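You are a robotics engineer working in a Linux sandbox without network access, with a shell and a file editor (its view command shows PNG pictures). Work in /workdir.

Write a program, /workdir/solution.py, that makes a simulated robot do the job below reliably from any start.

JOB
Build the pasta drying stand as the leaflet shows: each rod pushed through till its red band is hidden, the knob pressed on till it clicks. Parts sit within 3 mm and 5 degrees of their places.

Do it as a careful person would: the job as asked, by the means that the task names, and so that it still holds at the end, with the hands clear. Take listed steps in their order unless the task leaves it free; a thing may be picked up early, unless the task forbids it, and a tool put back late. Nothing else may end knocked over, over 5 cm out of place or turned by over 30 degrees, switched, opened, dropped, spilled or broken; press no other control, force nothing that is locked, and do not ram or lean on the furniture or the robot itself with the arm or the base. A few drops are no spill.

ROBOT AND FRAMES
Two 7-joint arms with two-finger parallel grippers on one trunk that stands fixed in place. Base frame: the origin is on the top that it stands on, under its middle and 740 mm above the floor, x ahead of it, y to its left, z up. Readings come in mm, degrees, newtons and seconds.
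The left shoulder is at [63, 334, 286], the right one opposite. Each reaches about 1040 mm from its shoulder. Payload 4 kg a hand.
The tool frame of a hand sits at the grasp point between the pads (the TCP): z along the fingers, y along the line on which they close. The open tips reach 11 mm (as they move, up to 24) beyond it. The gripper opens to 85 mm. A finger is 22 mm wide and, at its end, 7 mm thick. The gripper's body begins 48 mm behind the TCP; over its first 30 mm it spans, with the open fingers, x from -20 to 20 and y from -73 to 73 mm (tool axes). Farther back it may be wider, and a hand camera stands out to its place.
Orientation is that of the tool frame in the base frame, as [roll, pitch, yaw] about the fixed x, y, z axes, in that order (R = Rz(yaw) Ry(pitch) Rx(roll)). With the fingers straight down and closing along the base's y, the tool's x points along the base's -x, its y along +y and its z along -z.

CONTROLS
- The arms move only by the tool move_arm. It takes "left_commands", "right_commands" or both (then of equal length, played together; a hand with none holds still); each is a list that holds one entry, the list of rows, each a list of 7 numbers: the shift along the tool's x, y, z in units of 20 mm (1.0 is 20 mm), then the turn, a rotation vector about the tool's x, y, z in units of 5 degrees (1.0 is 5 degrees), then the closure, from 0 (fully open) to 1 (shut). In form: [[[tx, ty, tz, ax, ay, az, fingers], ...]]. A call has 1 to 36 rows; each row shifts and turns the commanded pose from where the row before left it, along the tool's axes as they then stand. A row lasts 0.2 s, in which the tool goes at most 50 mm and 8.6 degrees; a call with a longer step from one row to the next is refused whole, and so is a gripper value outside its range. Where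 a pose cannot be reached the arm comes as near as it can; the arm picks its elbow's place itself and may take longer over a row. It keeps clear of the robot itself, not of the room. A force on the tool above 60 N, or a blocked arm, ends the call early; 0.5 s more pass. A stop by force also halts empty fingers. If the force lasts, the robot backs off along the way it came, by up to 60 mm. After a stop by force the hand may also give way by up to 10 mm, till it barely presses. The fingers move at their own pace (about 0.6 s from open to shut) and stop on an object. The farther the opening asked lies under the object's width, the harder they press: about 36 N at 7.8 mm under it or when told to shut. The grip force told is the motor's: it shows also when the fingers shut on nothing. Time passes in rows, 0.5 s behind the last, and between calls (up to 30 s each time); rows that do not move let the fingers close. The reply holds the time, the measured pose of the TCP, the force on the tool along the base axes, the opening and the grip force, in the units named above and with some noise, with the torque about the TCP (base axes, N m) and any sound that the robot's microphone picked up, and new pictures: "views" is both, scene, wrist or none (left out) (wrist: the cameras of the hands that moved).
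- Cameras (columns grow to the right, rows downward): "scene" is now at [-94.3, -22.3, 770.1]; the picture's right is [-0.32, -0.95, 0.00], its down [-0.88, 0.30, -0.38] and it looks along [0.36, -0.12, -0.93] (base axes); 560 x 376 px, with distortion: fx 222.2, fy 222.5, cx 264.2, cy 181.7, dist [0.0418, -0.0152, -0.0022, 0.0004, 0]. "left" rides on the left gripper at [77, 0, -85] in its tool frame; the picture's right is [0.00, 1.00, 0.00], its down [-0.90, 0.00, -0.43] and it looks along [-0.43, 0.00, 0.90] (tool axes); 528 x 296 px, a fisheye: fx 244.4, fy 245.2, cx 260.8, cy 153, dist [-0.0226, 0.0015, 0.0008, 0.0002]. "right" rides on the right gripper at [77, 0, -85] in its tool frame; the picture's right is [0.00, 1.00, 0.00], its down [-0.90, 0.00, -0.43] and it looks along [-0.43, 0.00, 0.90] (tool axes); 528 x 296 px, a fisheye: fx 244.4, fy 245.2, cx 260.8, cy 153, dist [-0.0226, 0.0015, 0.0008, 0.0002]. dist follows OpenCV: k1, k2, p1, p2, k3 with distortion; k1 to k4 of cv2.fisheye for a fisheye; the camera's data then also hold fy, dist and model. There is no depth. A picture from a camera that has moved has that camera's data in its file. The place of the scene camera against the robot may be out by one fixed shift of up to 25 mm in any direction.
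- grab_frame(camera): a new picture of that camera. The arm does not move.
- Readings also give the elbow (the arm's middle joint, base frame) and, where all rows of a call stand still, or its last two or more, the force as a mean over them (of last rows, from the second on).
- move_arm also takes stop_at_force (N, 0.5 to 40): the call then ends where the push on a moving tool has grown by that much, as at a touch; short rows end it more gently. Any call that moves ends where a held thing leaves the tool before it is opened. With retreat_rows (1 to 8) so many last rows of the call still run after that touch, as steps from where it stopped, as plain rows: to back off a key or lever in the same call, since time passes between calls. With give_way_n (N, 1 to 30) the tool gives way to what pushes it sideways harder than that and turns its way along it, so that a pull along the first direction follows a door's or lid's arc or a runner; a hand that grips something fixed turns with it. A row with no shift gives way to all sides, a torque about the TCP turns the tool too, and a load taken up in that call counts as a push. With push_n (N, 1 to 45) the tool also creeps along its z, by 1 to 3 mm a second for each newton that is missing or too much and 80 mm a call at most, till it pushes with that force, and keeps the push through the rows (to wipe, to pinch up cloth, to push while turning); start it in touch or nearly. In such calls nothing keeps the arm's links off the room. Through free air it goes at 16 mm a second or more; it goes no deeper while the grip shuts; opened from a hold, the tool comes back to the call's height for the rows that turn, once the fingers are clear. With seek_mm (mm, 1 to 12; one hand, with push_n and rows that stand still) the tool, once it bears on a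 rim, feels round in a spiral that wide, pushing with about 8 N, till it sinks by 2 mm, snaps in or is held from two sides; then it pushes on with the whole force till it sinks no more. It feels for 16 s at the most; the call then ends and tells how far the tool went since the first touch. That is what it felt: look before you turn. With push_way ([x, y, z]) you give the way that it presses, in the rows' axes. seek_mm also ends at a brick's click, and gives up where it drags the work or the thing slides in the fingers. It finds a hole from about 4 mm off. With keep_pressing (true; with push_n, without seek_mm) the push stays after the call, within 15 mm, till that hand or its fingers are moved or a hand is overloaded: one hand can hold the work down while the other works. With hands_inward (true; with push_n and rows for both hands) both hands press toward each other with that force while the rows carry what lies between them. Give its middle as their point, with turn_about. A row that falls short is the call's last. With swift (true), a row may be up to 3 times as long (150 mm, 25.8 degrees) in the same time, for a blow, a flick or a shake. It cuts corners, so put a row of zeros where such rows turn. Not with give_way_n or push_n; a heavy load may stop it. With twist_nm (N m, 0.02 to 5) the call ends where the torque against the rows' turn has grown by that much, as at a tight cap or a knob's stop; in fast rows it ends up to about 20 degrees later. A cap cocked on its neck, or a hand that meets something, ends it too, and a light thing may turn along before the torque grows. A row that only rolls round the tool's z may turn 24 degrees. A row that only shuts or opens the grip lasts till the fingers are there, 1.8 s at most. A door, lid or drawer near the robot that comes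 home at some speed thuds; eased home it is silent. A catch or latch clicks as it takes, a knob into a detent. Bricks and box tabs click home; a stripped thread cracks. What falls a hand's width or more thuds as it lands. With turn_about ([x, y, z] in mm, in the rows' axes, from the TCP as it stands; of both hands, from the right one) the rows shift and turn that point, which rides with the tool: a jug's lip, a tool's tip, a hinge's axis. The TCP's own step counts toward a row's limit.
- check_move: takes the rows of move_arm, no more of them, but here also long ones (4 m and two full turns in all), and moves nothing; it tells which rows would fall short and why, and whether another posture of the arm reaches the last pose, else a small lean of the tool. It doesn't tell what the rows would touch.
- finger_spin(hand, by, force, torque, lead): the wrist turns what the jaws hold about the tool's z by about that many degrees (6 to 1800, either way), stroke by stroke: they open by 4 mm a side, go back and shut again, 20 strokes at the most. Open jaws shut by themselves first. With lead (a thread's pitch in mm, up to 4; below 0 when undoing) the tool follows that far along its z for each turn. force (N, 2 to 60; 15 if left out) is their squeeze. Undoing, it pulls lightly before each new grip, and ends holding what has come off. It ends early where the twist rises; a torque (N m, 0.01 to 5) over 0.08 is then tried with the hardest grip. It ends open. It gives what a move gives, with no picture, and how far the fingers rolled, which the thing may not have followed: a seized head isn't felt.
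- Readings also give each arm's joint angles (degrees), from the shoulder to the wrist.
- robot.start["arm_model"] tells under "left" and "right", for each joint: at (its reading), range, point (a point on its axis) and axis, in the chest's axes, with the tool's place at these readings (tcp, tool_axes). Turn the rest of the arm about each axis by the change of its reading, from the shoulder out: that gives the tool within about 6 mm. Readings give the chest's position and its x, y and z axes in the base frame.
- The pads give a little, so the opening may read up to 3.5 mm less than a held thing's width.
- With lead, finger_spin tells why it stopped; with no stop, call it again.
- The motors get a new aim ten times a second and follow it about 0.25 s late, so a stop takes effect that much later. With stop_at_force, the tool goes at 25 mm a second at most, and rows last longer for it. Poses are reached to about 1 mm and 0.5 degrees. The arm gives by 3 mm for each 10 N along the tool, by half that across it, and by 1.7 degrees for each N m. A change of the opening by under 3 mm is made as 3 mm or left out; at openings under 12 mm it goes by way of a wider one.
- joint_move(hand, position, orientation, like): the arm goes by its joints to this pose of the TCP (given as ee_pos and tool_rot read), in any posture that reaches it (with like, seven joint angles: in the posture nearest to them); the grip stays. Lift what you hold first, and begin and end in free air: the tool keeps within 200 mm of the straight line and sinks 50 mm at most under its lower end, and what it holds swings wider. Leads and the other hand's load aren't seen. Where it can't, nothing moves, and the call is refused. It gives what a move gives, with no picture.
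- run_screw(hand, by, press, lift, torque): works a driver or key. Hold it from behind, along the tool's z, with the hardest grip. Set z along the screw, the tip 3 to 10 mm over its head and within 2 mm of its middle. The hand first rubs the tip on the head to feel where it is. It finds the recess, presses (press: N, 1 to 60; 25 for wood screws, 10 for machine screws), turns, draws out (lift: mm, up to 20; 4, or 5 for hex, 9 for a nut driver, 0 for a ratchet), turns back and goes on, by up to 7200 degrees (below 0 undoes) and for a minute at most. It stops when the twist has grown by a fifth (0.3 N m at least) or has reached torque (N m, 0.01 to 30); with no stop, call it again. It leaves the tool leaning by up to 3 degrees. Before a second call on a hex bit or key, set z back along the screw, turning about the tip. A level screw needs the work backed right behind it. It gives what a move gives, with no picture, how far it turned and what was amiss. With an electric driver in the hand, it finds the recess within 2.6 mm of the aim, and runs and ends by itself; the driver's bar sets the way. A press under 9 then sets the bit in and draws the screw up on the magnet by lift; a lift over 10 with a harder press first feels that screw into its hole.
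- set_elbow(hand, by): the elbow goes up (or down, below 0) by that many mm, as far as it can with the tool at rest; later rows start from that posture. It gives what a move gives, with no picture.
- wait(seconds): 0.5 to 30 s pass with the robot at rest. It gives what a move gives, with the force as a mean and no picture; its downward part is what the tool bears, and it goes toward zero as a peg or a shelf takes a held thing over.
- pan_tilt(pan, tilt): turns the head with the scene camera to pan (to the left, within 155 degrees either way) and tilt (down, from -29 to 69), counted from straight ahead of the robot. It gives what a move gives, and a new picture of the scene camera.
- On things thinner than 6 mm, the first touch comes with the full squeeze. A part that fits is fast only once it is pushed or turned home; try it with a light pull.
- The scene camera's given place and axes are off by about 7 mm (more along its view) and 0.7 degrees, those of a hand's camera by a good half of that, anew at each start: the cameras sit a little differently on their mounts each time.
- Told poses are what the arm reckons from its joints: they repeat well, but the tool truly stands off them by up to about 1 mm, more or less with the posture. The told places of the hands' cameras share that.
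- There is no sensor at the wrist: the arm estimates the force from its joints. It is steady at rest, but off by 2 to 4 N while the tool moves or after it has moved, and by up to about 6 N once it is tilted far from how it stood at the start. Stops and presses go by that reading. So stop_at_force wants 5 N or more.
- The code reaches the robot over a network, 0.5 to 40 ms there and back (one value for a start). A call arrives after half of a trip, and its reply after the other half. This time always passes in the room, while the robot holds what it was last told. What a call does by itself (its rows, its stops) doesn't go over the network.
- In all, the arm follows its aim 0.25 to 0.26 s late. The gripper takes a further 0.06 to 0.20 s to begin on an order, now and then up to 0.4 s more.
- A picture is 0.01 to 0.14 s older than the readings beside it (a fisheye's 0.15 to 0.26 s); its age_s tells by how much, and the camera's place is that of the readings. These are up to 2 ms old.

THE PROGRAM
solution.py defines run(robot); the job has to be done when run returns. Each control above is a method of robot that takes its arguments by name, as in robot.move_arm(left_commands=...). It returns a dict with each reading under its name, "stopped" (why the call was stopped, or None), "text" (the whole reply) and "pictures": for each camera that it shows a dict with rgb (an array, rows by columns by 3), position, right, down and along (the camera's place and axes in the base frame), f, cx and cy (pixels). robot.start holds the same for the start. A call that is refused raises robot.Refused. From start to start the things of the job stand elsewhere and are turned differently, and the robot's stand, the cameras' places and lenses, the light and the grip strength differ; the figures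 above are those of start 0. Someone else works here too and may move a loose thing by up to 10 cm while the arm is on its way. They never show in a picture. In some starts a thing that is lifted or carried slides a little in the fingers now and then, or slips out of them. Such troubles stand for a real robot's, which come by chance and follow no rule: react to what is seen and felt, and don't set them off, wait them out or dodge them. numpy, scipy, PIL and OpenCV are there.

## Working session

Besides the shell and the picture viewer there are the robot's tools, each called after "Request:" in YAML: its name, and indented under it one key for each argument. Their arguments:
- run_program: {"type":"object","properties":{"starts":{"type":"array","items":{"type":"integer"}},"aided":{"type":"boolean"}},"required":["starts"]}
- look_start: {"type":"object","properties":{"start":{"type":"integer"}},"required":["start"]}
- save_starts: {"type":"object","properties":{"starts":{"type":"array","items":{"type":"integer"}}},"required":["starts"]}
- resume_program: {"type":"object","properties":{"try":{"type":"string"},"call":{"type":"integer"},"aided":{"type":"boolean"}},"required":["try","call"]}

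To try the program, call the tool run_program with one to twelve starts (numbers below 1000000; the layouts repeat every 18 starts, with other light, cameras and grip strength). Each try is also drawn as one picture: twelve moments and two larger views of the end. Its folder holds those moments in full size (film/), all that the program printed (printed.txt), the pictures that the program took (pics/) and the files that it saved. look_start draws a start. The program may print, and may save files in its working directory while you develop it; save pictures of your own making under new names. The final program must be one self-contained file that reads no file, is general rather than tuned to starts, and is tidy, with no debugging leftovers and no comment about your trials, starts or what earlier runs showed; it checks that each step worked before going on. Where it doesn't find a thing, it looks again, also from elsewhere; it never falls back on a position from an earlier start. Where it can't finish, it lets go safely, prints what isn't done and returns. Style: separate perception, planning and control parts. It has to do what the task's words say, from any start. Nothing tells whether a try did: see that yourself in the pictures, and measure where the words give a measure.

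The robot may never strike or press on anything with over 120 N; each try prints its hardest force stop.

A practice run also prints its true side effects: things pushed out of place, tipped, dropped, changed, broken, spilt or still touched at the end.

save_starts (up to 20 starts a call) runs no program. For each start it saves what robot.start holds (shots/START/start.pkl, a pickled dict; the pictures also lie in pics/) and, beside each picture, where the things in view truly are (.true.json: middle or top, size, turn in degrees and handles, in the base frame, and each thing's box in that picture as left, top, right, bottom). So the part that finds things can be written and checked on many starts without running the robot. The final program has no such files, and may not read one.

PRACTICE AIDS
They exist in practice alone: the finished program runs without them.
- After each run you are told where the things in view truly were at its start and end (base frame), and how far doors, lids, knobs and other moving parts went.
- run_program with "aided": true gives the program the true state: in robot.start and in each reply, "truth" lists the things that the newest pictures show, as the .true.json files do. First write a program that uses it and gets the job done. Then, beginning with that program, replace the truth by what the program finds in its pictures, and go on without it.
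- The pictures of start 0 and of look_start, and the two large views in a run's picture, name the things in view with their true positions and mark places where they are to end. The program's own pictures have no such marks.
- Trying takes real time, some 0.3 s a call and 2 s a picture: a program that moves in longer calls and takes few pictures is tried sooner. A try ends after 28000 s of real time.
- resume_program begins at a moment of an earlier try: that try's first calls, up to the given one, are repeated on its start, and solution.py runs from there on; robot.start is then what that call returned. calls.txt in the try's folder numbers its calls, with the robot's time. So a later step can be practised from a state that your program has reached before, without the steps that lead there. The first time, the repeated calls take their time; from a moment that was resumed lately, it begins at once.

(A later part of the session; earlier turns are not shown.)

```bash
def entry_azimuth(world):
    """The side of the stand from which the right hand pushes the rods in."""
    return azimuth_of(world.hands[1].chain.shoulder - world.site) + 75


def entry_side(seat, azimuth):
    """Of the two ways along a hole, the one nearer to this azimuth."""
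    return seat[:3, 2] * np.sign(seat[:3, 2] @ heading(azimuth))


def post_holds(post, hole, exit_azimuth):
    """Tool poses that steady the post above a hole, with the camera on that hole; the best first."""
    options = []
    for aside, tilt, rise, back in itertools.product((45, 36, -45, -36, 27), (40, 46),
                                                     (45, 36, 27, 18), (6, 12)):
        if hole[2, 3] + rise < Post.LENGTH + 1:
            way = np.cos(np.radians(tilt)) * heading(exit_azimuth + aside) + np.sin(np.radians(tilt)) * Z
            tool = backed(frame(apply(post.pose, hole[:3, 3] + rise * Z), -way, -Z), back)
            options.append((45 - abs(aside) + 12 * (aside < 0) + tilt - 0.4 * rise + 0.7 * back, tool))
    return [tool for _, tool in sorted(options, key=lambda option: option[0])]


def choose_hold(world, hand, hole, turn):
    """Tool poses for taking the post and turning the stand, such that the rod's way stays free."""
    post = world.the(Post)
    seat = post.pose @ hole
    outward = entry_side(seat, entry_azimuth(world) - turn)
    way = np.r_[seat[:3, 3] + 330 * outward, seat[:3, 3] - 155 * outward, Rod.RADIUS]
    stand = np.vstack([way, *(part.capsules_at(part.pose) for part in world.built if part is not post)])
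    free = world.space(hand, HOLD_OPENING, without=world.built)
    for tool in post_holds(post, hole, azimuth_of(-outward)):
        gaps = [Space(hand.chain, stand, world.ground, opening).hand_gap([tool, backed(tool, 25)]).min()
                for opening in (post.width, HOLD_OPENING)]
        path = [backed(tool, 55), tool, *(turned(tool, share * turn * Z, seat[:3, 3]) for share in (0.5, 1))]
        if (min(gaps) > 3.5 and free.hand_gap(path).min() > 25
                and free.posture_for(path, hand.joints) is not None):
            return path
    raise Trouble("the left hand finds no hold on the post")


def threaded(centre, outward, hold):
    """The tool pose, above a rod that is held like this, which has it at the centre, pointing outward."""
    in_hand = frame(hold[:3, 3], hold[:3, 2] * np.sign(hold[0, 2]), -Z)
    return frame(centre, outward, Z) @ inverse(in_hand)
EOF
python3 - <<'EOF'
p='/workdir/src/g_hand.py'; s=open(p).read()
s=s.replace('''class Trouble(Exception):
    """A step did not work as planned."""


''','')
old=s[s.index("    def spheres("):s.index("    def play(")]
new='''    def column(self):
        """Spheres that cover the arm's fixed base."""
        return spheres_along([[*self.chain.shoulder[:2], 30, *self.chain.shoulder, 54]], 0.6)

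    def spheres(self, behind=-np.inf):
        """Spheres that cover the arm, and the hand as far back along the tool as given."""
        hand = hand_spheres(self.opening)
        hand = hand[hand[:, 2] > behind]
        _, centres, radii = limb_spheres(self.chain, self.joints[None])
        return np.vstack([np.column_stack([apply(self.pose, hand[:, :3]), hand[:, 3]]),
                          np.column_stack([centres[0], radii]), self.column()])

'''
s=s.replace(old,new); open(p,'w').write(s)
p='/workdir/src/a_head.py'; s=open(p).read()
s=s.replace('''from scipy.spatial.transform import Rotation

''','''from scipy.spatial.transform import Rotation


class Trouble(Exception):
    """A step did not work as planned."""


''')
open(p,'w').write(s)
EOF
cat > src/h_job.py <<'EOF'


# =============================================================================
# Control: moving and looking
# =============================================================================

KIT = {LowerBar: 1, UpperBar: 1, Post: 1, Rod: 9, Knob: 1}


class Observer:
    """Moves the hands through free air and keeps track of the parts."""

    def __init__(self, robot):
        self.rig = Rig(robot)
        self.hands = self.left, self.right = self.rig.hands
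        self.world = World(self.hands)

    def route(self, hand, tools):
        """The hand's space, and its route to the first tool pose or None."""
        space = self.world.space(hand)
        others = Space(hand.chain, [np.r_[s[:3], s] for s in self.rig.other(hand).spheres()],
                       self.world.ground, OPEN)
        posture = space.posture_for(tools, hand.joints)
        if posture is None or (not self.rig.other(hand).busy and others.apart(tools) < 20):
            return space, None
        return space, space.path(hand.joints, posture)

    def go(self, hand, *tools, rest=0):
        """Takes a hand through free air to the first pose, ready to slide through the others."""
        space, route = self.route(hand, tools)
        if (route is None or len(route) > 3) and not self.rig.other(hand).busy:
            self.park(self.rig.other(hand))
            space, route = self.route(hand, tools)
        if route is None:
            raise Trouble(f"the {hand.side} arm has no free path to {tools[0][:3, 3].round()}")
        hand.travel(space, route, tools, rest)

    def park(self, hand):
        """Takes an empty hand out of the other one's way."""
        for tool in parking_poses(hand):
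            if np.linalg.norm(hand.pose[:3, 3] - tool[:3, 3]) < 60:
                return
            space, route = self.route(hand, [tool])
            if route and space.hand_gap(tool)[0] > 30:
                hand.travel(space, route, [tool])
                return

    def look(self, hand, tools, keenness=2.0):
        """A picture from the handiest of these tool poses, or None if none can be reached."""
        tool = choose_viewpoint(self.world, hand, tools, keenness)
        if tool is None:
            return None
        self.go(hand, tool, rest=2)
        return hand.picture()

    def look_from_two_sides(self, hand, point, elevations, distances):
        """Pictures of a point, about a right angle apart, by the hand that helps this one."""
        views, azimuths = [], azimuth_of(hand.pose[:3, 2]) + np.arange(-120, 121, 15)
        for _ in range(2):
            view = self.look(self.rig.other(hand), viewpoints(point, azimuths, elevations, distances), 1.0)
            if view is None:
                break
            views.append(view)
            debug(" view", view.eye - point)
            azimuths = azimuths[np.abs(np.abs(wrap(azimuths - azimuth_of(view.eye - point))) - 90) < 40]
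        if not views:
            raise Trouble(f"the other hand cannot get a look at the {hand.part.name}")
        return views

    def overview(self):
        """Pictures of the whole table."""
        views = []
        for hand, places in zip(self.hands, SURVEY):
            hand.set_opening(OPEN, 0)
            views += [self.look(hand, viewpoints_like(*place), 150.0) for place in places]
        return [view for view in views if view]

    def closer_views(self):
        """Yields pairs of nearer pictures, strip by strip of the table."""
        for y in (-150, -420, 120, -690, 390):
            hand = self.left if y > 0 else self.right
            views = [self.look(hand, viewpoints_like((x + 90, y + aside, 330), (x, y, 0), azimuth), 60.0)
                     for x, aside, azimuth in ((110, 60, 180), (370, -60, 0))]
            yield [view for view in views if view]

    def missing(self):
        return [kind for kind, count in KIT.items() if len(self.world.all_of(kind)) < count]

    def note_loose_parts(self, views):
        world = self.world
        wanted = {kind: count - sum(type(part) is kind for part in world.built) for kind, count in KIT.items()}
        found = find_parts(views, world.ground, [kind for kind in KIT if wanted[kind]])
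        found.sort(key=lambda part: -part.rating)
        world.loose = [part for kind in KIT for part in [p for p in found if type(p) is kind][:wanted[kind]]]
        debug("found", [(p.name[:5], *p.centre.round().astype(int).tolist(), round(float(p.rating), 2)) for p in world.loose])

    def find_loose_parts(self, views):
        """Notes the parts in these views, and adds more views while some are missing."""
        self.note_loose_parts(views)
        closer = self.closer_views()
        while self.missing() and (more := next(closer, None)) is not None:
            views += more
            self.note_loose_parts(views)

    def survey(self):
        """The first look: at the table, the cameras' mounts and the parts."""
        world, views = self.world, self.overview()
        calibrate(views)
        ground = Ground(views)
        ground.find_fixtures(views, [])
        world.ground = ground
        self.find_loose_parts(views)
        ground.find_fixtures(views, world.loose)

    def search(self):
        """Looks for all parts anew."""
        world = self.world
        if len(world.built) == 1:
            world.loose.append(world.built.pop())
        views = self.overview()
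        if world.built:
            self.measure_feet(best_views(views, world.site, 4), 10.0)
        self.find_loose_parts(views)

    def measure_feet(self, views, reach):
        """Measures where the crossed foot bars are; the rest of the stand is taken to follow."""
        world = self.world
        feet = Feet(world.the(LowerBar).pose)
        fit = Fit({feet: FLAT}, views, reach, among=world.built[2:])
        debug("feet", d6(inverse(world.the(LowerBar).pose) @ feet.pose), sup(fit, feet))
        if fit.share(feet) > 0.4:
            world.move_stand(world.the(LowerBar), feet.pose)


# =============================================================================
# Control: taking and setting down
# =============================================================================

class Handler(Observer):
    """Takes loose parts and sets them down."""

    def check_place(self, part, view):
        """Measures a loose part anew, where it is thought to lie."""
        seen = copy.copy(part)
        fit = Fit({seen: resting_slack(part) * [1, 1, 0.25, 0.3, 0.3, 1]}, [view], 9.0)
        debug("check", part.name, seen.centre - part.centre, sup(fit, seen))
        if not recognised(fit, seen):
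            raise Trouble(f"the {part.name} is not where it was")
        part.pose = seen.pose

    def take(self, hand, grip):
        """Picks a part up."""
        part = grip.part
        debug("take", part.name, hand.side, part.centre.round(), grip.cost, grip.opening, self.rig.reading["time"])
        self.world.tried.append(grip.tool)
        hand.set_opening(OPEN, 0)
        self.go(hand, *picking(grip.tool), rest=2)
        self.check_place(part, hand.picture())
        tool = hand.origin = grip.tool
        hand.set_opening(grip.opening, 0)
        hand.slide(backed(tool, 14 + part.width), speed=80, rest=1)
        if hand.slide(tool, speed=25, stop_at_force=8):
            hand.slide(backed(tool, HOVER))
            raise Trouble(f"the fingers met something at the {part.name}")
        hand.squeeze(part)
        if not hand.holds(part):
            debug("  opening", hand.opening)
            hand.set_opening(grip.opening)
            hand.slide(backed(tool, HOVER))
            raise Trouble(f"the fingers missed the {part.name}")
        part.pose, part.carrier, hand.part = grip.hold, hand.side, part
        if hand.slide(shifted(tool, 12 * Z), speed=40) or hand.slide(shifted(tool, LIFT * Z), speed=100, rest=2):
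            raise Trouble(f"the {part.name} did not come along")
        self.check_hold(hand)

    def check_hold(self, hand):
        """Measures how a part lies in the hand that carries it.  Returns the picture."""
        part, view = hand.part, hand.picture()
        seen = copy.copy(part)
        fit = Fit({seen: held_slack(part)}, [view], 6.0)
        debug(" hold", d6(seen.pose @ inverse(part.pose)), sup(fit, seen), hand.opening)
        if not (hand.holds(part) and recognised(fit, seen)):
            raise Trouble(f"the {part.name} has slipped")
        part.pose = seen.pose
        return view

    def let_go(self, hand, opening, retreat=60.0):
        part, tool = hand.part, hand.pose
        hand.set_opening(opening, 3)
        if part:
            part.pose, part.carrier = tool @ part.pose, None
        hand.part, hand.steadying = None, False
        hand.slide(backed(hand.aim, retreat), speed=100, rest=2)

    def lower_onto_table(self, hand, tool, opening):
        hand.slide(shifted(tool, 12 * Z), speed=80)
        hand.slide(shifted(tool, -1 * Z), speed=12, stop_at_force=7)
        self.let_go(hand, opening, HOVER)

    def set_down(self, hand, grip, place):
        """Lays the carried part on the table and measures where it lies."""
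        part = hand.part
        self.go(hand, *placing(place @ inverse(part.pose)), rest=2)
        self.check_hold(hand)
        tool = place @ inverse(part.pose)
        self.lower_onto_table(hand, tool, fingers_fit(self.world, hand, grip, tool, [part]) or min(grip.openings))
        part.pose = place
        self.check_place(part, hand.picture())

    def put_aside(self, part):
        plan = plan_aside(self.world, part)
        if plan is None:
            raise Trouble(f"there is no way to move the {part.name}")
        debug("aside", part.name, apply(plan[2], part.middle))
        self.take(*plan[:2])
        self.set_down(*plan)

    def put_back(self, hand):
        """Returns the carried part to where it was taken."""
        self.go(hand, *placing(hand.origin))
        hand.slide(shifted(hand.origin, 30 * Z), speed=25, stop_at_force=7)
        hand.slide(hand.origin, speed=20, stop_at_force=7)
        self.let_go(hand, hand.part.width + 12, HOVER)

    def note_losses(self):
        for hand in self.hands:
            hand.play([], 3 if hand.part else 0)
            if hand.part and not hand.holds(hand.part):
                debug("LOST", hand.part.name, hand.pose[:3, 3])
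                self.world.loose.remove(hand.part)
                hand.part = None

    def free_hands(self):
        """Lets go of everything, carefully."""
        for _ in range(3):
            self.note_losses()
            try:
                for hand in self.hands:
                    if hand.part:
                        self.put_back(hand)
            except Trouble as trouble:
                print(f"While putting a part back: {trouble}.")
        if self.left.steadying:
            self.release_post()

    def release_post(self):
        self.let_go(self.left, HOLD_OPENING, 55)
        self.world.settle_stand()

    def pick_for_stand(self, kind):
        """Takes a part of this kind, after moving it if it lies badly.  Returns the plan."""
        world = self.world
        parts = [part for part in world.loose if isinstance(part, kind)]
        if not parts:
            raise Trouble(f"a {kind.name} is missing")
        plan = plan_assembly(world, parts)
        if plan is None:
            self.put_aside(parts[len(world.tried) % len(parts)])
            plan = plan_assembly(world, parts)
        if plan is None:
            raise Trouble(f"no hand can take the {kind.name} to the stand")
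        self.take(*plan[:2])
        return plan


# =============================================================================
# Control: the steps of the job
# =============================================================================

class Builder(Handler):
    """Each step adds one part to the stand, or raises Trouble."""

    def clear_site(self):
        world = self.world
        for part in world.loose:
            if isinstance(part, (Rod, Knob)) and gap_to_site(world, part) < keep_off(part) - 8:
                self.put_aside(part)

    def lay_lower_bar(self):
        world = self.world
        bar = world.the(LowerBar)
        if world.site is None:
            world.site = choose_site(world)
            debug("site", world.site)
        self.clear_site()
        if not lower_bar_places(world, bar):
            self.put_aside(world.the(UpperBar))
        self.set_down(*self.pick_for_stand(LowerBar))
        world.add(bar)

    def lay_upper_bar(self):
        world = self.world
        lower, bar = world.the(LowerBar), world.the(UpperBar)
        hand, _, place = self.pick_for_stand(UpperBar)
        on_lower = inverse(lower.pose) @ place

        def measure():
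            """The tool pose that has the bar in its place."""
            fit = Fit({bar: GRIPPED, lower: FLAT}, [hand.picture()], 6.0)
            debug(" upper", d6(inverse(lower.pose @ on_lower) @ hand.pose @ bar.pose), sup(fit, bar), sup(fit, lower))
            if not recognised(fit, bar) or fit.share(lower) < 0.3:
                raise Trouble("the foot bars are not where they were")
            return lower.pose @ on_lower @ inverse(bar.pose)

        self.go(hand, *placing(place @ inverse(bar.pose)), rest=2)
        for _ in range(3):
            for height in (24, 19):
                tool = measure()
                hand.slide(shifted(tool, height * Z), speed=40, rest=2)
            hand.slide(shifted(tool, -Z), speed=10, stop_at_force=8, rest=2)
            try:
                far, turn = separation(measure() @ bar.pose, hand.pose @ bar.pose)
            except Trouble:
                far = turn = np.inf
            if far < 3 and turn < 3:
                self.let_go(hand, 70, 70)
                bar.pose = lower.pose @ on_lower
                world.add(bar)
                return
            hand.slide(shifted(hand.aim, 50 * Z), speed=40, rest=2)
        raise Trouble("the upper foot bar does not go into its notch")

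    def line_up(self, hand, views, slack, seat, height):
        """Holds the carried part at this height over its seat.  Returns the tool pose at the seat.

        slack names the parts to be measured, and seat() gives the pose that the part is to take.
        """
        part = hand.part
        for reach in (8.0, 3.0):
            before = part.pose
            fit = Fit({part: held_slack(part), **slack}, views, reach, among=[part, *self.world.built[2:]])
            debug(" line", d6(part.pose @ inverse(before)), d6(inverse(seat()) @ hand.pose @ part.pose), [sup(fit, p) for p in fit.parts])
            if min(fit.share(each) for each in fit.parts) < 0.25:
                raise Trouble(f"the {part.name} and its place cannot be made out")
            tool = seat() @ inverse(part.pose)
            hand.slide(shifted(tool, height * Z), speed=40, rest=2)
            if reach > 3:
                views = [*views, self.rig.other(hand).picture()]
        self.views = views
        return tool

    def raise_post(self):
        world = self.world
        lower, upper, post = world.the(LowerBar), world.the(UpperBar), world.the(Post)
        hand, _, place = self.pick_for_stand(Post)
        on_upper = inverse(upper.pose) @ place
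        self.go(hand, *placing(place @ inverse(post.pose)), rest=2)
        for _ in range(3):
            views = [self.check_hold(hand),
                     *self.look_from_two_sides(hand, place[:3, 3] + 45 * Z, (35, 45), (200, 230))]
            tool = self.line_up(hand, views, {lower: FLAT, upper: FLAT}, lambda: upper.pose @ on_upper,
                                Post.TENON + 5)
            hand.slide(shifted(tool, -3 * Z), speed=10, stop_at_force=12, rest=2)
            debug(" seated", hand.pose[2, 3] - tool[2, 3], hand.force)
            if hand.pose[2, 3] - tool[2, 3] < 3.5:
                self.let_go(hand, 62, 70)
                post.pose = upper.pose @ on_upper
                world.add(post)
                world.settle_stand()
                self.measure_post([hand.picture(), self.rig.other(hand).picture()], [3, 3, 0.5, 0.3, 0.3, 4], 5.0)
                return
            hand.slide(shifted(tool, LIFT * Z), speed=30, rest=2)
        raise Trouble("the post does not go into its mortise")

    def measure_post(self, views, slack, reach):
        """Measures the post of the stand; the other parts are taken to follow it."""
        world = self.world
        post = world.the(Post)
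        seen = copy.copy(post)
        fit = Fit({seen: slack}, views, reach, among=world.built[3:])
        debug(" post", seen.centre - post.centre, d6(seen.pose @ inverse(post.pose))[3:], sup(fit, seen))
        if fit.share(seen, RIM) < 0.35 or fit.share(seen, HOLLOW) < 0.35:
            raise Trouble("the post does not stand where it should")
        world.move_stand(post, seen.pose)

    def steady_post(self, hole):
        """The left hand takes the post, and turns the stand till this hole faces the right hand."""
        world, hand = self.world, self.left
        post = world.the(Post)

        def turn_needed():
            return wrap(entry_azimuth(world) - azimuth_of((post.pose @ hole)[:3, 2]), 180)

        path = choose_hold(world, hand, hole, turn_needed())
        debug("steady", turn_needed(), path[1][:3, 3], azimuth_of(-path[3][:3, 2]), path[3][2, 2])
        hand.set_opening(HOLD_OPENING, 0)
        self.go(hand, *path, rest=2)
        hold = inverse(path[1]) @ post.pose
        self.measure_post([hand.picture()], [4, 4, 0.5, 0.2, 0.2, 5], 7.0)
        tool = post.pose @ inverse(hold)
        hand.slide(backed(tool, 25), speed=80)
        if hand.slide(tool, speed=25, stop_at_force=6):
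            hand.slide(backed(tool, 55))
            raise Trouble("the fingers met something at the post")
        hand.squeeze(post)
        hand.steadying = True
        if not hand.holds(post):
            raise Trouble("the fingers missed the post")
        hold, turn = inverse(hand.pose) @ post.pose, turn_needed()
        drift = np.clip((world.site - post.centre) * [0.5, 0.5, 0], -1, 1)
        stopped = hand.play([shifted(turned(tool, share * turn * Z, post.centre), share * drift)
                             for share in np.linspace(0, 1, 2 + int(abs(turn) / 2.5))[1:]], rest=2)
        world.move_stand(post, hand.pose @ hold)
        if stopped:
            raise Trouble("the stand does not turn")
        self.measure_post([hand.picture()], [2, 2, 1, 0.5, 0.5, 4], 4.0)

    def rod_pose(self, hole, distance, rise=0.0):
        """The tool pose that has the carried rod so far out of its place in the hole."""
        seat = self.world.the(Post).pose @ hole
        outward = entry_side(seat, entry_azimuth(self.world))
        return threaded(seat[:3, 3] + distance * outward + rise * Z, outward, self.right.part.pose)

    def measure_rod(self, views, reach):
        """Measures the carried rod together with the post."""
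        world, rod = self.world, self.right.part
        post = world.the(Post)
        seen, before = copy.copy(post), rod.pose
        fit = Fit({seen: [1.5, 1.5, 1, 0.4, 0.4, 1], rod: held_slack(rod)}, views, reach,
                  among=[seen, rod, *world.built[3:]])
        debug(" rod", d6(rod.pose @ inverse(before)), sup(fit, rod), "|", sup(fit, seen))
        world.move_stand(post, seen.pose)
        return fit.share(rod) > 0.45

    def thread_rod(self, hole):
        """Brings the carried rod's tip through the hole."""
        hand, rod = self.right, self.right.part
        for _ in range(3):
            hand.slide(self.rod_pose(hole, 215, 42), speed=100, rest=2)
            views = [self.check_hold(hand), self.left.picture()]
            try_pivots(rod, views[1:], np.arange(-24, 24.1, 0.75))
            seen = self.measure_rod(views, 5.0)
            for distance in (200, 177):
                if seen:
                    hand.slide(self.rod_pose(hole, distance), speed=60, rest=2)
                    views.append(self.left.picture())
                    seen = self.measure_rod(views, 3.0)
            self.views = views
            if not seen:
                continue
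            hand.slide(self.rod_pose(hole, 174), speed=20)
            if not (hand.slide(self.rod_pose(hole, 158), speed=8, stop_at_force=6)
                    or hand.slide(self.rod_pose(hole, 90), speed=25, stop_at_force=9, rest=2)):
                self.world.the(Post).filled += 1
                if self.measure_rod([hand.picture(), self.left.picture()], 4.0):
                    return
                self.world.the(Post).filled -= 1
            hand.slide(self.rod_pose(hole, 200), speed=25)
        raise Trouble("the rod does not go into its hole")

    def centre_rod(self, hole):
        """Pushes the rod on till its band is hidden, and lets go of it."""
        world, hand, rod = self.world, self.right, self.right.part
        seat = world.the(Post).pose @ hole
        outward, tool = entry_side(seat, entry_azimuth(world)), self.rod_pose(hole, 0)
        for _ in range(4):
            hand.slide(tool, speed=25, stop_at_force=14, rest=1)
            debug(" home", tool[:3, :3].T @ hand.force, (hand.pose[:3, 3] - tool[:3, 3]) @ outward)
            tool = hand.aim
            self.let_go(hand, 32, 80)
            if rod in world.loose:
                world.add(rod)
            self.views = [hand.picture(), self.left.picture()]
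            short, beyond = (band_showing(view, seat[:3, 3], way * outward, ())
                             for view, way in zip(self.views, (1, -1)))
            debug(" band", short, beyond)
            error = (short or 0) - (beyond or 0)
            if abs(error) < 1.7:
                return
            hand.slide(backed(tool, 25), speed=80)
            hand.slide(tool, speed=25, stop_at_force=6)
            hand.squeeze(rod)
            tool = shifted(tool, -error * outward)
        self.let_go(hand, 32, 80)
        print("A rod's band could not be hidden altogether.")

    def add_rod(self):
        world = self.world
        hole = Post.holes[len(world.built) - 3]
        self.clear_site()
        self.pick_for_stand(Rod)
        outward = heading(entry_azimuth(world))
        seated = threaded(apply(world.the(Post).pose, hole[:3, 3]), outward, self.right.part.pose)
        self.go(self.right, shifted(seated, 255 * outward + 45 * Z), shifted(seated, 200 * outward), seated,
                backed(seated, 80))
        self.steady_post(hole)
        self.thread_rod(hole)
        self.centre_rod(hole)
        self.release_post()

    def press_knob(self):
        world = self.world
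        post, knob = world.the(Post), world.the(Knob)
        hand, _, place = self.pick_for_stand(Knob)
        self.go(hand, *placing(place @ inverse(knob.pose)))
        hand.slide(shifted(place @ inverse(knob.pose), 34 * Z), speed=60, rest=2)
        views = [self.check_hold(hand), *self.look_from_two_sides(hand, place[:3, 3] - 5 * Z, (15, 28), (170, 200))]

        def seat():
            return frame(apply(post.pose, KNOB_ON_POST[:3, 3]), Z, (hand.pose @ knob.pose)[:3, 0])

        tool = self.line_up(hand, views, {post: [3, 3, 1, 0.2, 0.2, 0.5]}, seat, Post.PIN + 5)
        for height in (16, 13, 10, 8, 6, 4, 2, 0, -2, -4, -6, -8):
            stopped = hand.slide(shifted(tool, height * Z), speed=8, stop_at_force=35, rest=2)
            debug(height, stopped, hand.force, hand.pose[:3, 3] - tool[:3, 3], self.rig.clicks)
            if stopped or self.rig.clicks:
                break
        self.let_go(hand, 60, 70)
        self.views += [hand.picture(), self.rig.other(hand).picture()]
        world.add(knob)

    def build(self):
        """Does the steps in their order.  After a trouble it lets go, looks again and goes on."""
        world = self.world
        steps = [self.lay_lower_bar, self.lay_upper_bar, self.raise_post, *[self.add_rod] * 9, self.press_knob]
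        troubles, informed = 0, False
        while len(world.built) < len(steps) and troubles < 5:
            try:
                if not informed:
                    self.search() if world.site is not None else self.survey()
                    informed = True
                steps[len(world.built)]()
                debug_step(self)
                troubles, world.tried = 0, []
            except Trouble as trouble:
                print(f"At part {len(world.built) + 1} of {len(steps)}: {trouble}.")
                debug_trouble(self)
                troubles, informed = troubles + 1, False
                self.free_hands()
        for hand in self.hands:
            self.park(hand)
        print("The stand is built." if len(world.built) == len(steps) else "Not done.")


def run(robot):
    Builder(robot).build()
EOF
python3 - <<'EOF'
p='/workdir/src/c3_find.py'; s=open(p).read()
s=s.replace('''def find_parts(''','''def held_slack(part):
    """How far a carried part may have moved, in the tool's axes."""
    return {Post: [4, 1, 3, 6, 4, 1], Rod: [3, 1.2, 3, 1, 3, 0.5],
            Knob: [2, 0.7, 2, 8, 8, 8]}.get(type(part), GRIPPED)


def recognised(fit, part):
    """Whether enough of a part's outline was found, with the marks that fix it lengthwise."""
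    marks = {Rod: (TIP, BAND), Knob: (BROWN,)}.get(type(part), (HOLLOW,))
    hidden_marks = fit.support[part][list(marks), 0].sum() < 5
    return fit.share(part) > 0.4 and (hidden_marks or fit.share(part, *marks) > 0.28)


def find_parts(''')
open(p,'w').write(s)
p='/workdir/src/b_parts.py'; s=open(p).read()
s=s.replace('''class Post(Part):''','''class Feet(LowerBar):
    """Both foot bars, crossed; the origin and axes are the lower one's."""

    def outline(self, eye):
        arms = []
        for axes in (np.eye(3), rotation(90 * Z)):
            rows = np.vstack(prism_outline(self.profile, self.WIDTH / 2, eye @ axes))
            rows = rows[np.abs(rows[:, 0]) > 50]
            arms.append(np.hstack([rows[:, i:i + 3] @ axes.T for i in (0, 3, 6)] + [rows[:, 9:]]))
        return np.vstack(arms)


class Post(Part):''')
open(p,'w').write(s)
p='/workdir/src/e_space.py'; s=open(p).read()
old=s[s.index("    def hand_gap("):s.index("    def limb_gap(")]
new='''    def carried_at(self, tools):
        tools = np.reshape(tools, (-1, 4, 4))
        return self.carried[:, :3] @ tools[:, :3, :3].transpose(0, 2, 1) + tools[:, None, :3, 3]

    def apart(self, tools):
        """The least clearance of the hand from the capsules alone."""
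        return self.gaps(self.carried_at(tools), self.carried[:, 3], self.capsules[len(MAST):]).min()

    def hand_gap(self, tools, table=True):
        """Clearance of the hand and its load at each tool pose."""
        centres, radii = self.carried_at(tools), self.carried[:, 3]
        gaps = np.minimum(self.room_gaps(centres, radii), self.gaps(centres, radii, self.column))
        height = centres[..., 2] - radii
        return np.minimum(gaps, height if table else np.where(radii > 10, height, np.inf)).min(1)

'''
s=s.replace(old,new); open(p,'w').write(s)
p='/workdir/dev.py'; s=open(p).read()
s+='''
def debug_step(job):
    print('== step',len(job.world.built),'done at',job.rig.reading['time'],'cpu',round(time.process_time()))
    if len(job.world.built) in (3,13): _dump(job,f'step{len(job.world.built)}')
_n=[0]
def _dump(job,name):
    r=job.rig.robot; job.rig.robot=None; rd=job.rig.reading; job.rig.reading={k:v for k,v in rd.items() if k!='pictures'}
    pickle.dump(job,open(name+'.pkl','wb')); job.rig.robot=r; job.rig.reading=rd
def debug_trouble(job):
    _n[0]+=1; print('== TROUBLE',_n[0],'at',job.rig.reading['time'])
    if _n[0]<4: _dump(job,f'trouble{_n[0]}')
'''
open(p,'w').write(s)
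EOF
cat > fake.py <<'EOF'
# kinematic stand-in for the robot: tests planning and control flow, with perfect perception
src=open('/workdir/dev.py').read(); exec(src)
VERB=False
class Refused(Exception): pass
class FakeRobot:
    Refused=Refused
    def __init__(s,n):
        s.start=pickle.load(open(f'shots/{n}/start.pkl','rb')); s.r={k:v for k,v in s.start.items() if k!='pictures'}
        s.ch={k:Chain(s.start,k) for k in ('left','right')}; s.q={k:np.array(s.start[k+'_joint angles'],float) for k in s.ch}
        s.T={k:s.ch[k].forward(s.q[k])[0] for k in s.ch}; s.w={k:85. for k in s.ch}; s.t=0; s.calls=0; s.pics=0; s.swings=0; s.job=None; s.low=[]
        s.start=s.reply()
    def reply(s,stopped=None):
        r=dict(s.r); s.calls+=1
        for k in s.ch:
            r[k+'_ee_pos']=s.T[k][:3,3]; r[k+'_tool_rot']=Rotation.from_matrix(s.T[k][:3,:3]).as_euler('xyz',degrees=True); r[k+'_joint angles']=s.q[k]; r[k+'_gripper_width']=s.w[k]
        r['stopped']=stopped; r['text']=''; r['time']=round(s.t,1); return r
    def move_arm(s,**k):
        side='left' if 'left_commands' in k else 'right'; stopped=None
        for row in k[side+'_commands'][0]:
            assert np.linalg.norm(row[:3])<=2.5 and np.linalg.norm(row[3:6])<=1.72,row
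            T=s.T[side]@pose(np.array(row[:3])*20,rotation(np.array(row[3:6])*5)); q=s.ch[side].follow(s.q[side],T)
            if q is None or s.ch[side].room(q)<0: stopped='short'; break
            s.T[side],s.q[side]=T,q; s.t+=0.2; s.w[side]=85*(1-row[6])
        s.t+=0.5; r=s.reply(stopped)
        if k.get('stop_at_force',0)>20: r['text']='click'
        return r
    def joint_move(s,hand,position,orientation,like):
        T=pose(position,Rotation.from_euler('xyz',orientation,degrees=True).as_matrix()); q=s.ch[hand].follow(np.array(like),T)
        s.t+=np.abs(q-s.q[hand]).max()/20+0.5; s.T[hand],s.q[hand]=T,q; s.swings+=1; return s.reply()
class FakeFit:
    def __init__(s,slack,views,*a,**k): s.parts=list(slack); s.support={p:np.full((5,2),20.) for p in slack}
    def share(s,*a): return 0.9
def fake_picture(h):
    h.rig.robot.pics+=1; return types.SimpleNamespace(eye=(h.pose@CAMERA)[:3,3],tools={x.side:x.pose for x in h.rig.hands},camera=h.camera)
Fit=FakeFit; Hand.picture=fake_picture; Hand.holds=lambda s,p: True
try_pivots=lambda *a:None; band_showing=lambda *a:0.0; best_views=lambda v,*a:v
def _sq(s,p): s.set_opening(p.width,4)
Hand.squeeze=_sq
debug_step=lambda j:None
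def debug_trouble(j):
    if VERB: traceback.print_exc()
_debug=debug
def debug(*a):
    if VERB or a[0] in ('site','aside') or a[0]=='take' and (a[1]!='rod' or a[4]>8): _debug('  ',*a)
def fake_job(n):
    R=FakeRobot(n); job=Builder(R); w=job.world
    P,g=pickle.load(open(f'tmp/world{n}.pkl','rb'))
    def survey():
        job.overview(); w.ground.__dict__.update(g); w.loose=[globals()[k](T) for k,T in P]
        w.ground.to_border=Raster.distance((w.ground.to_fixture==0)|~w.ground.area|Raster.under(BASES)|Raster.under(w.the(Post).capsules_at(w.the(Post).pose)[0],8))
    job.survey=survey; job.search=job.overview
    return job
if __name__=='__main__':
  VERB='-v' in sys.argv
  for n in [int(a) for a in sys.argv[1:] if a!='-v']:
    job=fake_job(n); t0=time.time(); print('LAYOUT',n); job.build(); R=job.rig.robot
    print('  time',round(R.t),'calls',R.calls,'pics',R.pics,'swings',R.swings,'cpu',round(time.time()-t0))
EOF
python3 fake.py 2
```

```text
LAYOUT 2
   site [309. -96.   0.]
   aside knob [456. 246.  17.]
   take knob left [451. -66.  17.] 1.5 60 19.0
   take lower foot bar left [ 248. -190.   15.] 0.0 74 40.9
   take upper foot bar right [215.  63.  15.] 0.0 74 61.8
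   take post left [317. 163.  27.] 0.0 62 93.9
   take rod right [ 440. -311.    6.] 9.88 36 486.6
   take knob left [456. 246.  17.] 1.6 60 533.7
  HEARD click 572.8
The stand is built.
  time 588 calls 286 pics 143 swings 1 cpu 31
```

```bash
cd /workdir && ls -la && wc -l src/*.py && cat dev.py && cat solution.py
```

```text
total 120
drwxr-xr-x 10 agent agent 4096 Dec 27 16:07 .
drwxr-xr-x 22 root  root  4096 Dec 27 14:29 ..
drwxr-xr-x  2 agent agent 4096 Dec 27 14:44 __pycache__
-rw-r--r--  1 agent agent 1905 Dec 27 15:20 c1.py
-rw-r--r--  1 agent agent  367 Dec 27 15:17 data.py
-rw-r--r--  1 agent agent 2044 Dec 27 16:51 dev.py
-rw-r--r--  1 agent agent 3365 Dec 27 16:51 fake.py
-rw-r--r--  1 agent agent 3582 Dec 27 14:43 lib0.py
-rw-r--r--  1 agent agent 2936 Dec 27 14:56 m1.py
-rw-r--r--  1 agent agent 3329 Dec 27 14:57 m2.py
-rw-r--r--  1 agent agent 5305 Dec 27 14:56 meas.py
-rw-r--r--  1 agent agent  574 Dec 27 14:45 mont.py
-rw-r--r--  1 agent agent 1483 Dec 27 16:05 ov.py
drwxr-xr-x  2 agent agent 4096 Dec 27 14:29 pics
drwxr-xr-x 39 agent agent 4096 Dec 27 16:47 runs
drwxr-xr-x 20 agent agent 4096 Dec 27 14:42 shots
-rw-r--r--  1 agent agent  959 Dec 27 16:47 solution.py
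drwxr-xr-x  2 agent agent 4096 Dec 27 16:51 src
drwxr-xr-x  2 agent agent 4096 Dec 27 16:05 src_v1
drwxr-xr-x  3 agent agent 4096 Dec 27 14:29 start0
-rw-r--r--  1 agent agent 1221 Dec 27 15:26 t1.py
-rw-r--r--  1 agent agent  922 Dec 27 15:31 t2.py
-rw-r--r--  1 agent agent  965 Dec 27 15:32 t3.py
-rw-r--r--  1 agent agent 1478 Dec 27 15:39 t4.py
-rw-r--r--  1 agent agent  992 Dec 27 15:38 t5.py
-rw-r--r--  1 agent agent  467 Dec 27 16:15 t6.py
-rw-r--r--  1 agent agent  480 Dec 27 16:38 t7.py
drwxr-xr-x  2 agent agent 4096 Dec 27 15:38 tmp
-rw-r--r--  1 agent agent 1217 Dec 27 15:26 v1.py
   109 src/a_head.py
   216 src/b_parts.py
   101 src/c1_view.py
   240 src/c2_fit.py
   302 src/c3_find.py
    93 src/d_kin.py
   188 src/e_space.py
   451 src/f_plan.py
   175 src/g_hand.py
   536 src/h_job.py
  2411 total
import glob
exec(compile(''.join(open(f).read() for f in sorted(glob.glob('/workdir/src/*.py'))),'/workdir/tmp/all.py','exec'))
open('/workdir/tmp/all.py','w').write(''.join(open(f).read() for f in sorted(glob.glob('/workdir/src/*.py'))))
import pickle,time
def debug(*a): print(*[np.round(x,2) if isinstance(x,(float,np.floating,np.ndarray,tuple)) else x for x in a])
def debug_reply(r):
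    for l in r['text'].split('\n'):
        if any(k in l.lower() for k in ('sound','click','thud','heard','crack')): print('  HEARD',l[:150],r['time'])
def d6(T): return np.r_[T[:3,3],rotation_vector(T[:3,:3])].round(2)
def sup(f,p): return ' '.join(f'{int(b)}/{int(a)}' for a,b in f.support[p] if a)
np.set_printoptions(precision=2,suppress=True,linewidth=170)
import sys,types,traceback
_m=types.ModuleType('sol'); _m.__dict__.update(globals()); sys.modules['sol']=_m
for _k,_v in list(globals().items()):
    if isinstance(_v,type) and _v.__module__ in (__name__,'builtins') and _v.__name__==_k and _k in open('/workdir/tmp/all.py').read() and ('class '+_k) in open('/workdir/tmp/all.py').read(): _v.__module__='sol'
def checkpoint(job,name):
    r=job.rig.robot; job.rig.robot=None; rd=job.rig.reading; job.rig.reading={k:v for k,v in rd.items() if k!='pictures'}
    pickle.dump(job,open(name+'.pkl','wb')); job.rig.robot=r
    print('== checkpoint',name,'time',rd['time'])
def restore(robot,path):
    job=pickle.load(open(path,'rb')); job.rig.robot=robot; return job

def debug_step(job):
    print('== step',len(job.world.built),'done at',job.rig.reading['time'],'cpu',round(time.process_time()))
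    if len(job.world.built) in (3,13): _dump(job,f'step{len(job.world.built)}')
_n=[0]
def _dump(job,name):
    r=job.rig.robot; job.rig.robot=None; rd=job.rig.reading; job.rig.reading={k:v for k,v in rd.items() if k!='pictures'}
    pickle.dump(job,open(name+'.pkl','wb')); job.rig.robot=r; job.rig.reading=rd
def debug_trouble(job):
    _n[0]+=1; print('== TROUBLE',_n[0],'at',job.rig.reading['time'])
    if _n[0]<4: _dump(job,f'trouble{_n[0]}')
exec(open('/workdir/dev.py').read())
def run(robot):
    job=Builder(robot); L,R=job.hands
    def jm(q,like=True):
        q=np.array(q,float); T,P,_=L.chain.forward(q); t0=job.rig.reading['time']
        try:
            r=job.rig.call('joint_move',hand='left',position=T[:3,3].tolist(),orientation=Rotation.from_matrix(T[:3,:3]).as_euler('xyz',degrees=True).tolist(),**({'like':q.tolist()} if like else {}))
            debug(q.astype(int),T[:3,3].round(),P[5].round(),'->',L.joints.round(),round(r['time']-t0,1),r['stopped'])
        except robot.Refused as e: debug(q.astype(int),T[:3,3].round(),P[5].round(),str(e)[:90])
    for q in [(20,20,0,80,0,60,100),(10,40,-30,70,-30,60,100),(3,57,-51,59,-30,60,100),(3,57,-51,59,-59,60,100),(3,57,-51,59,-59,80,100),(3,57,-51,59,-59,90,100),(3,57,-51,59,-59,100,100),(3,67,-51,59,-59,111,100),(20,20,0,80,0,60,100)]:
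        jm(q)
    jm((3,57,-51,59,-59,100,100),False)
    jm((3,67,-51,59,-59,111,100),False)
```

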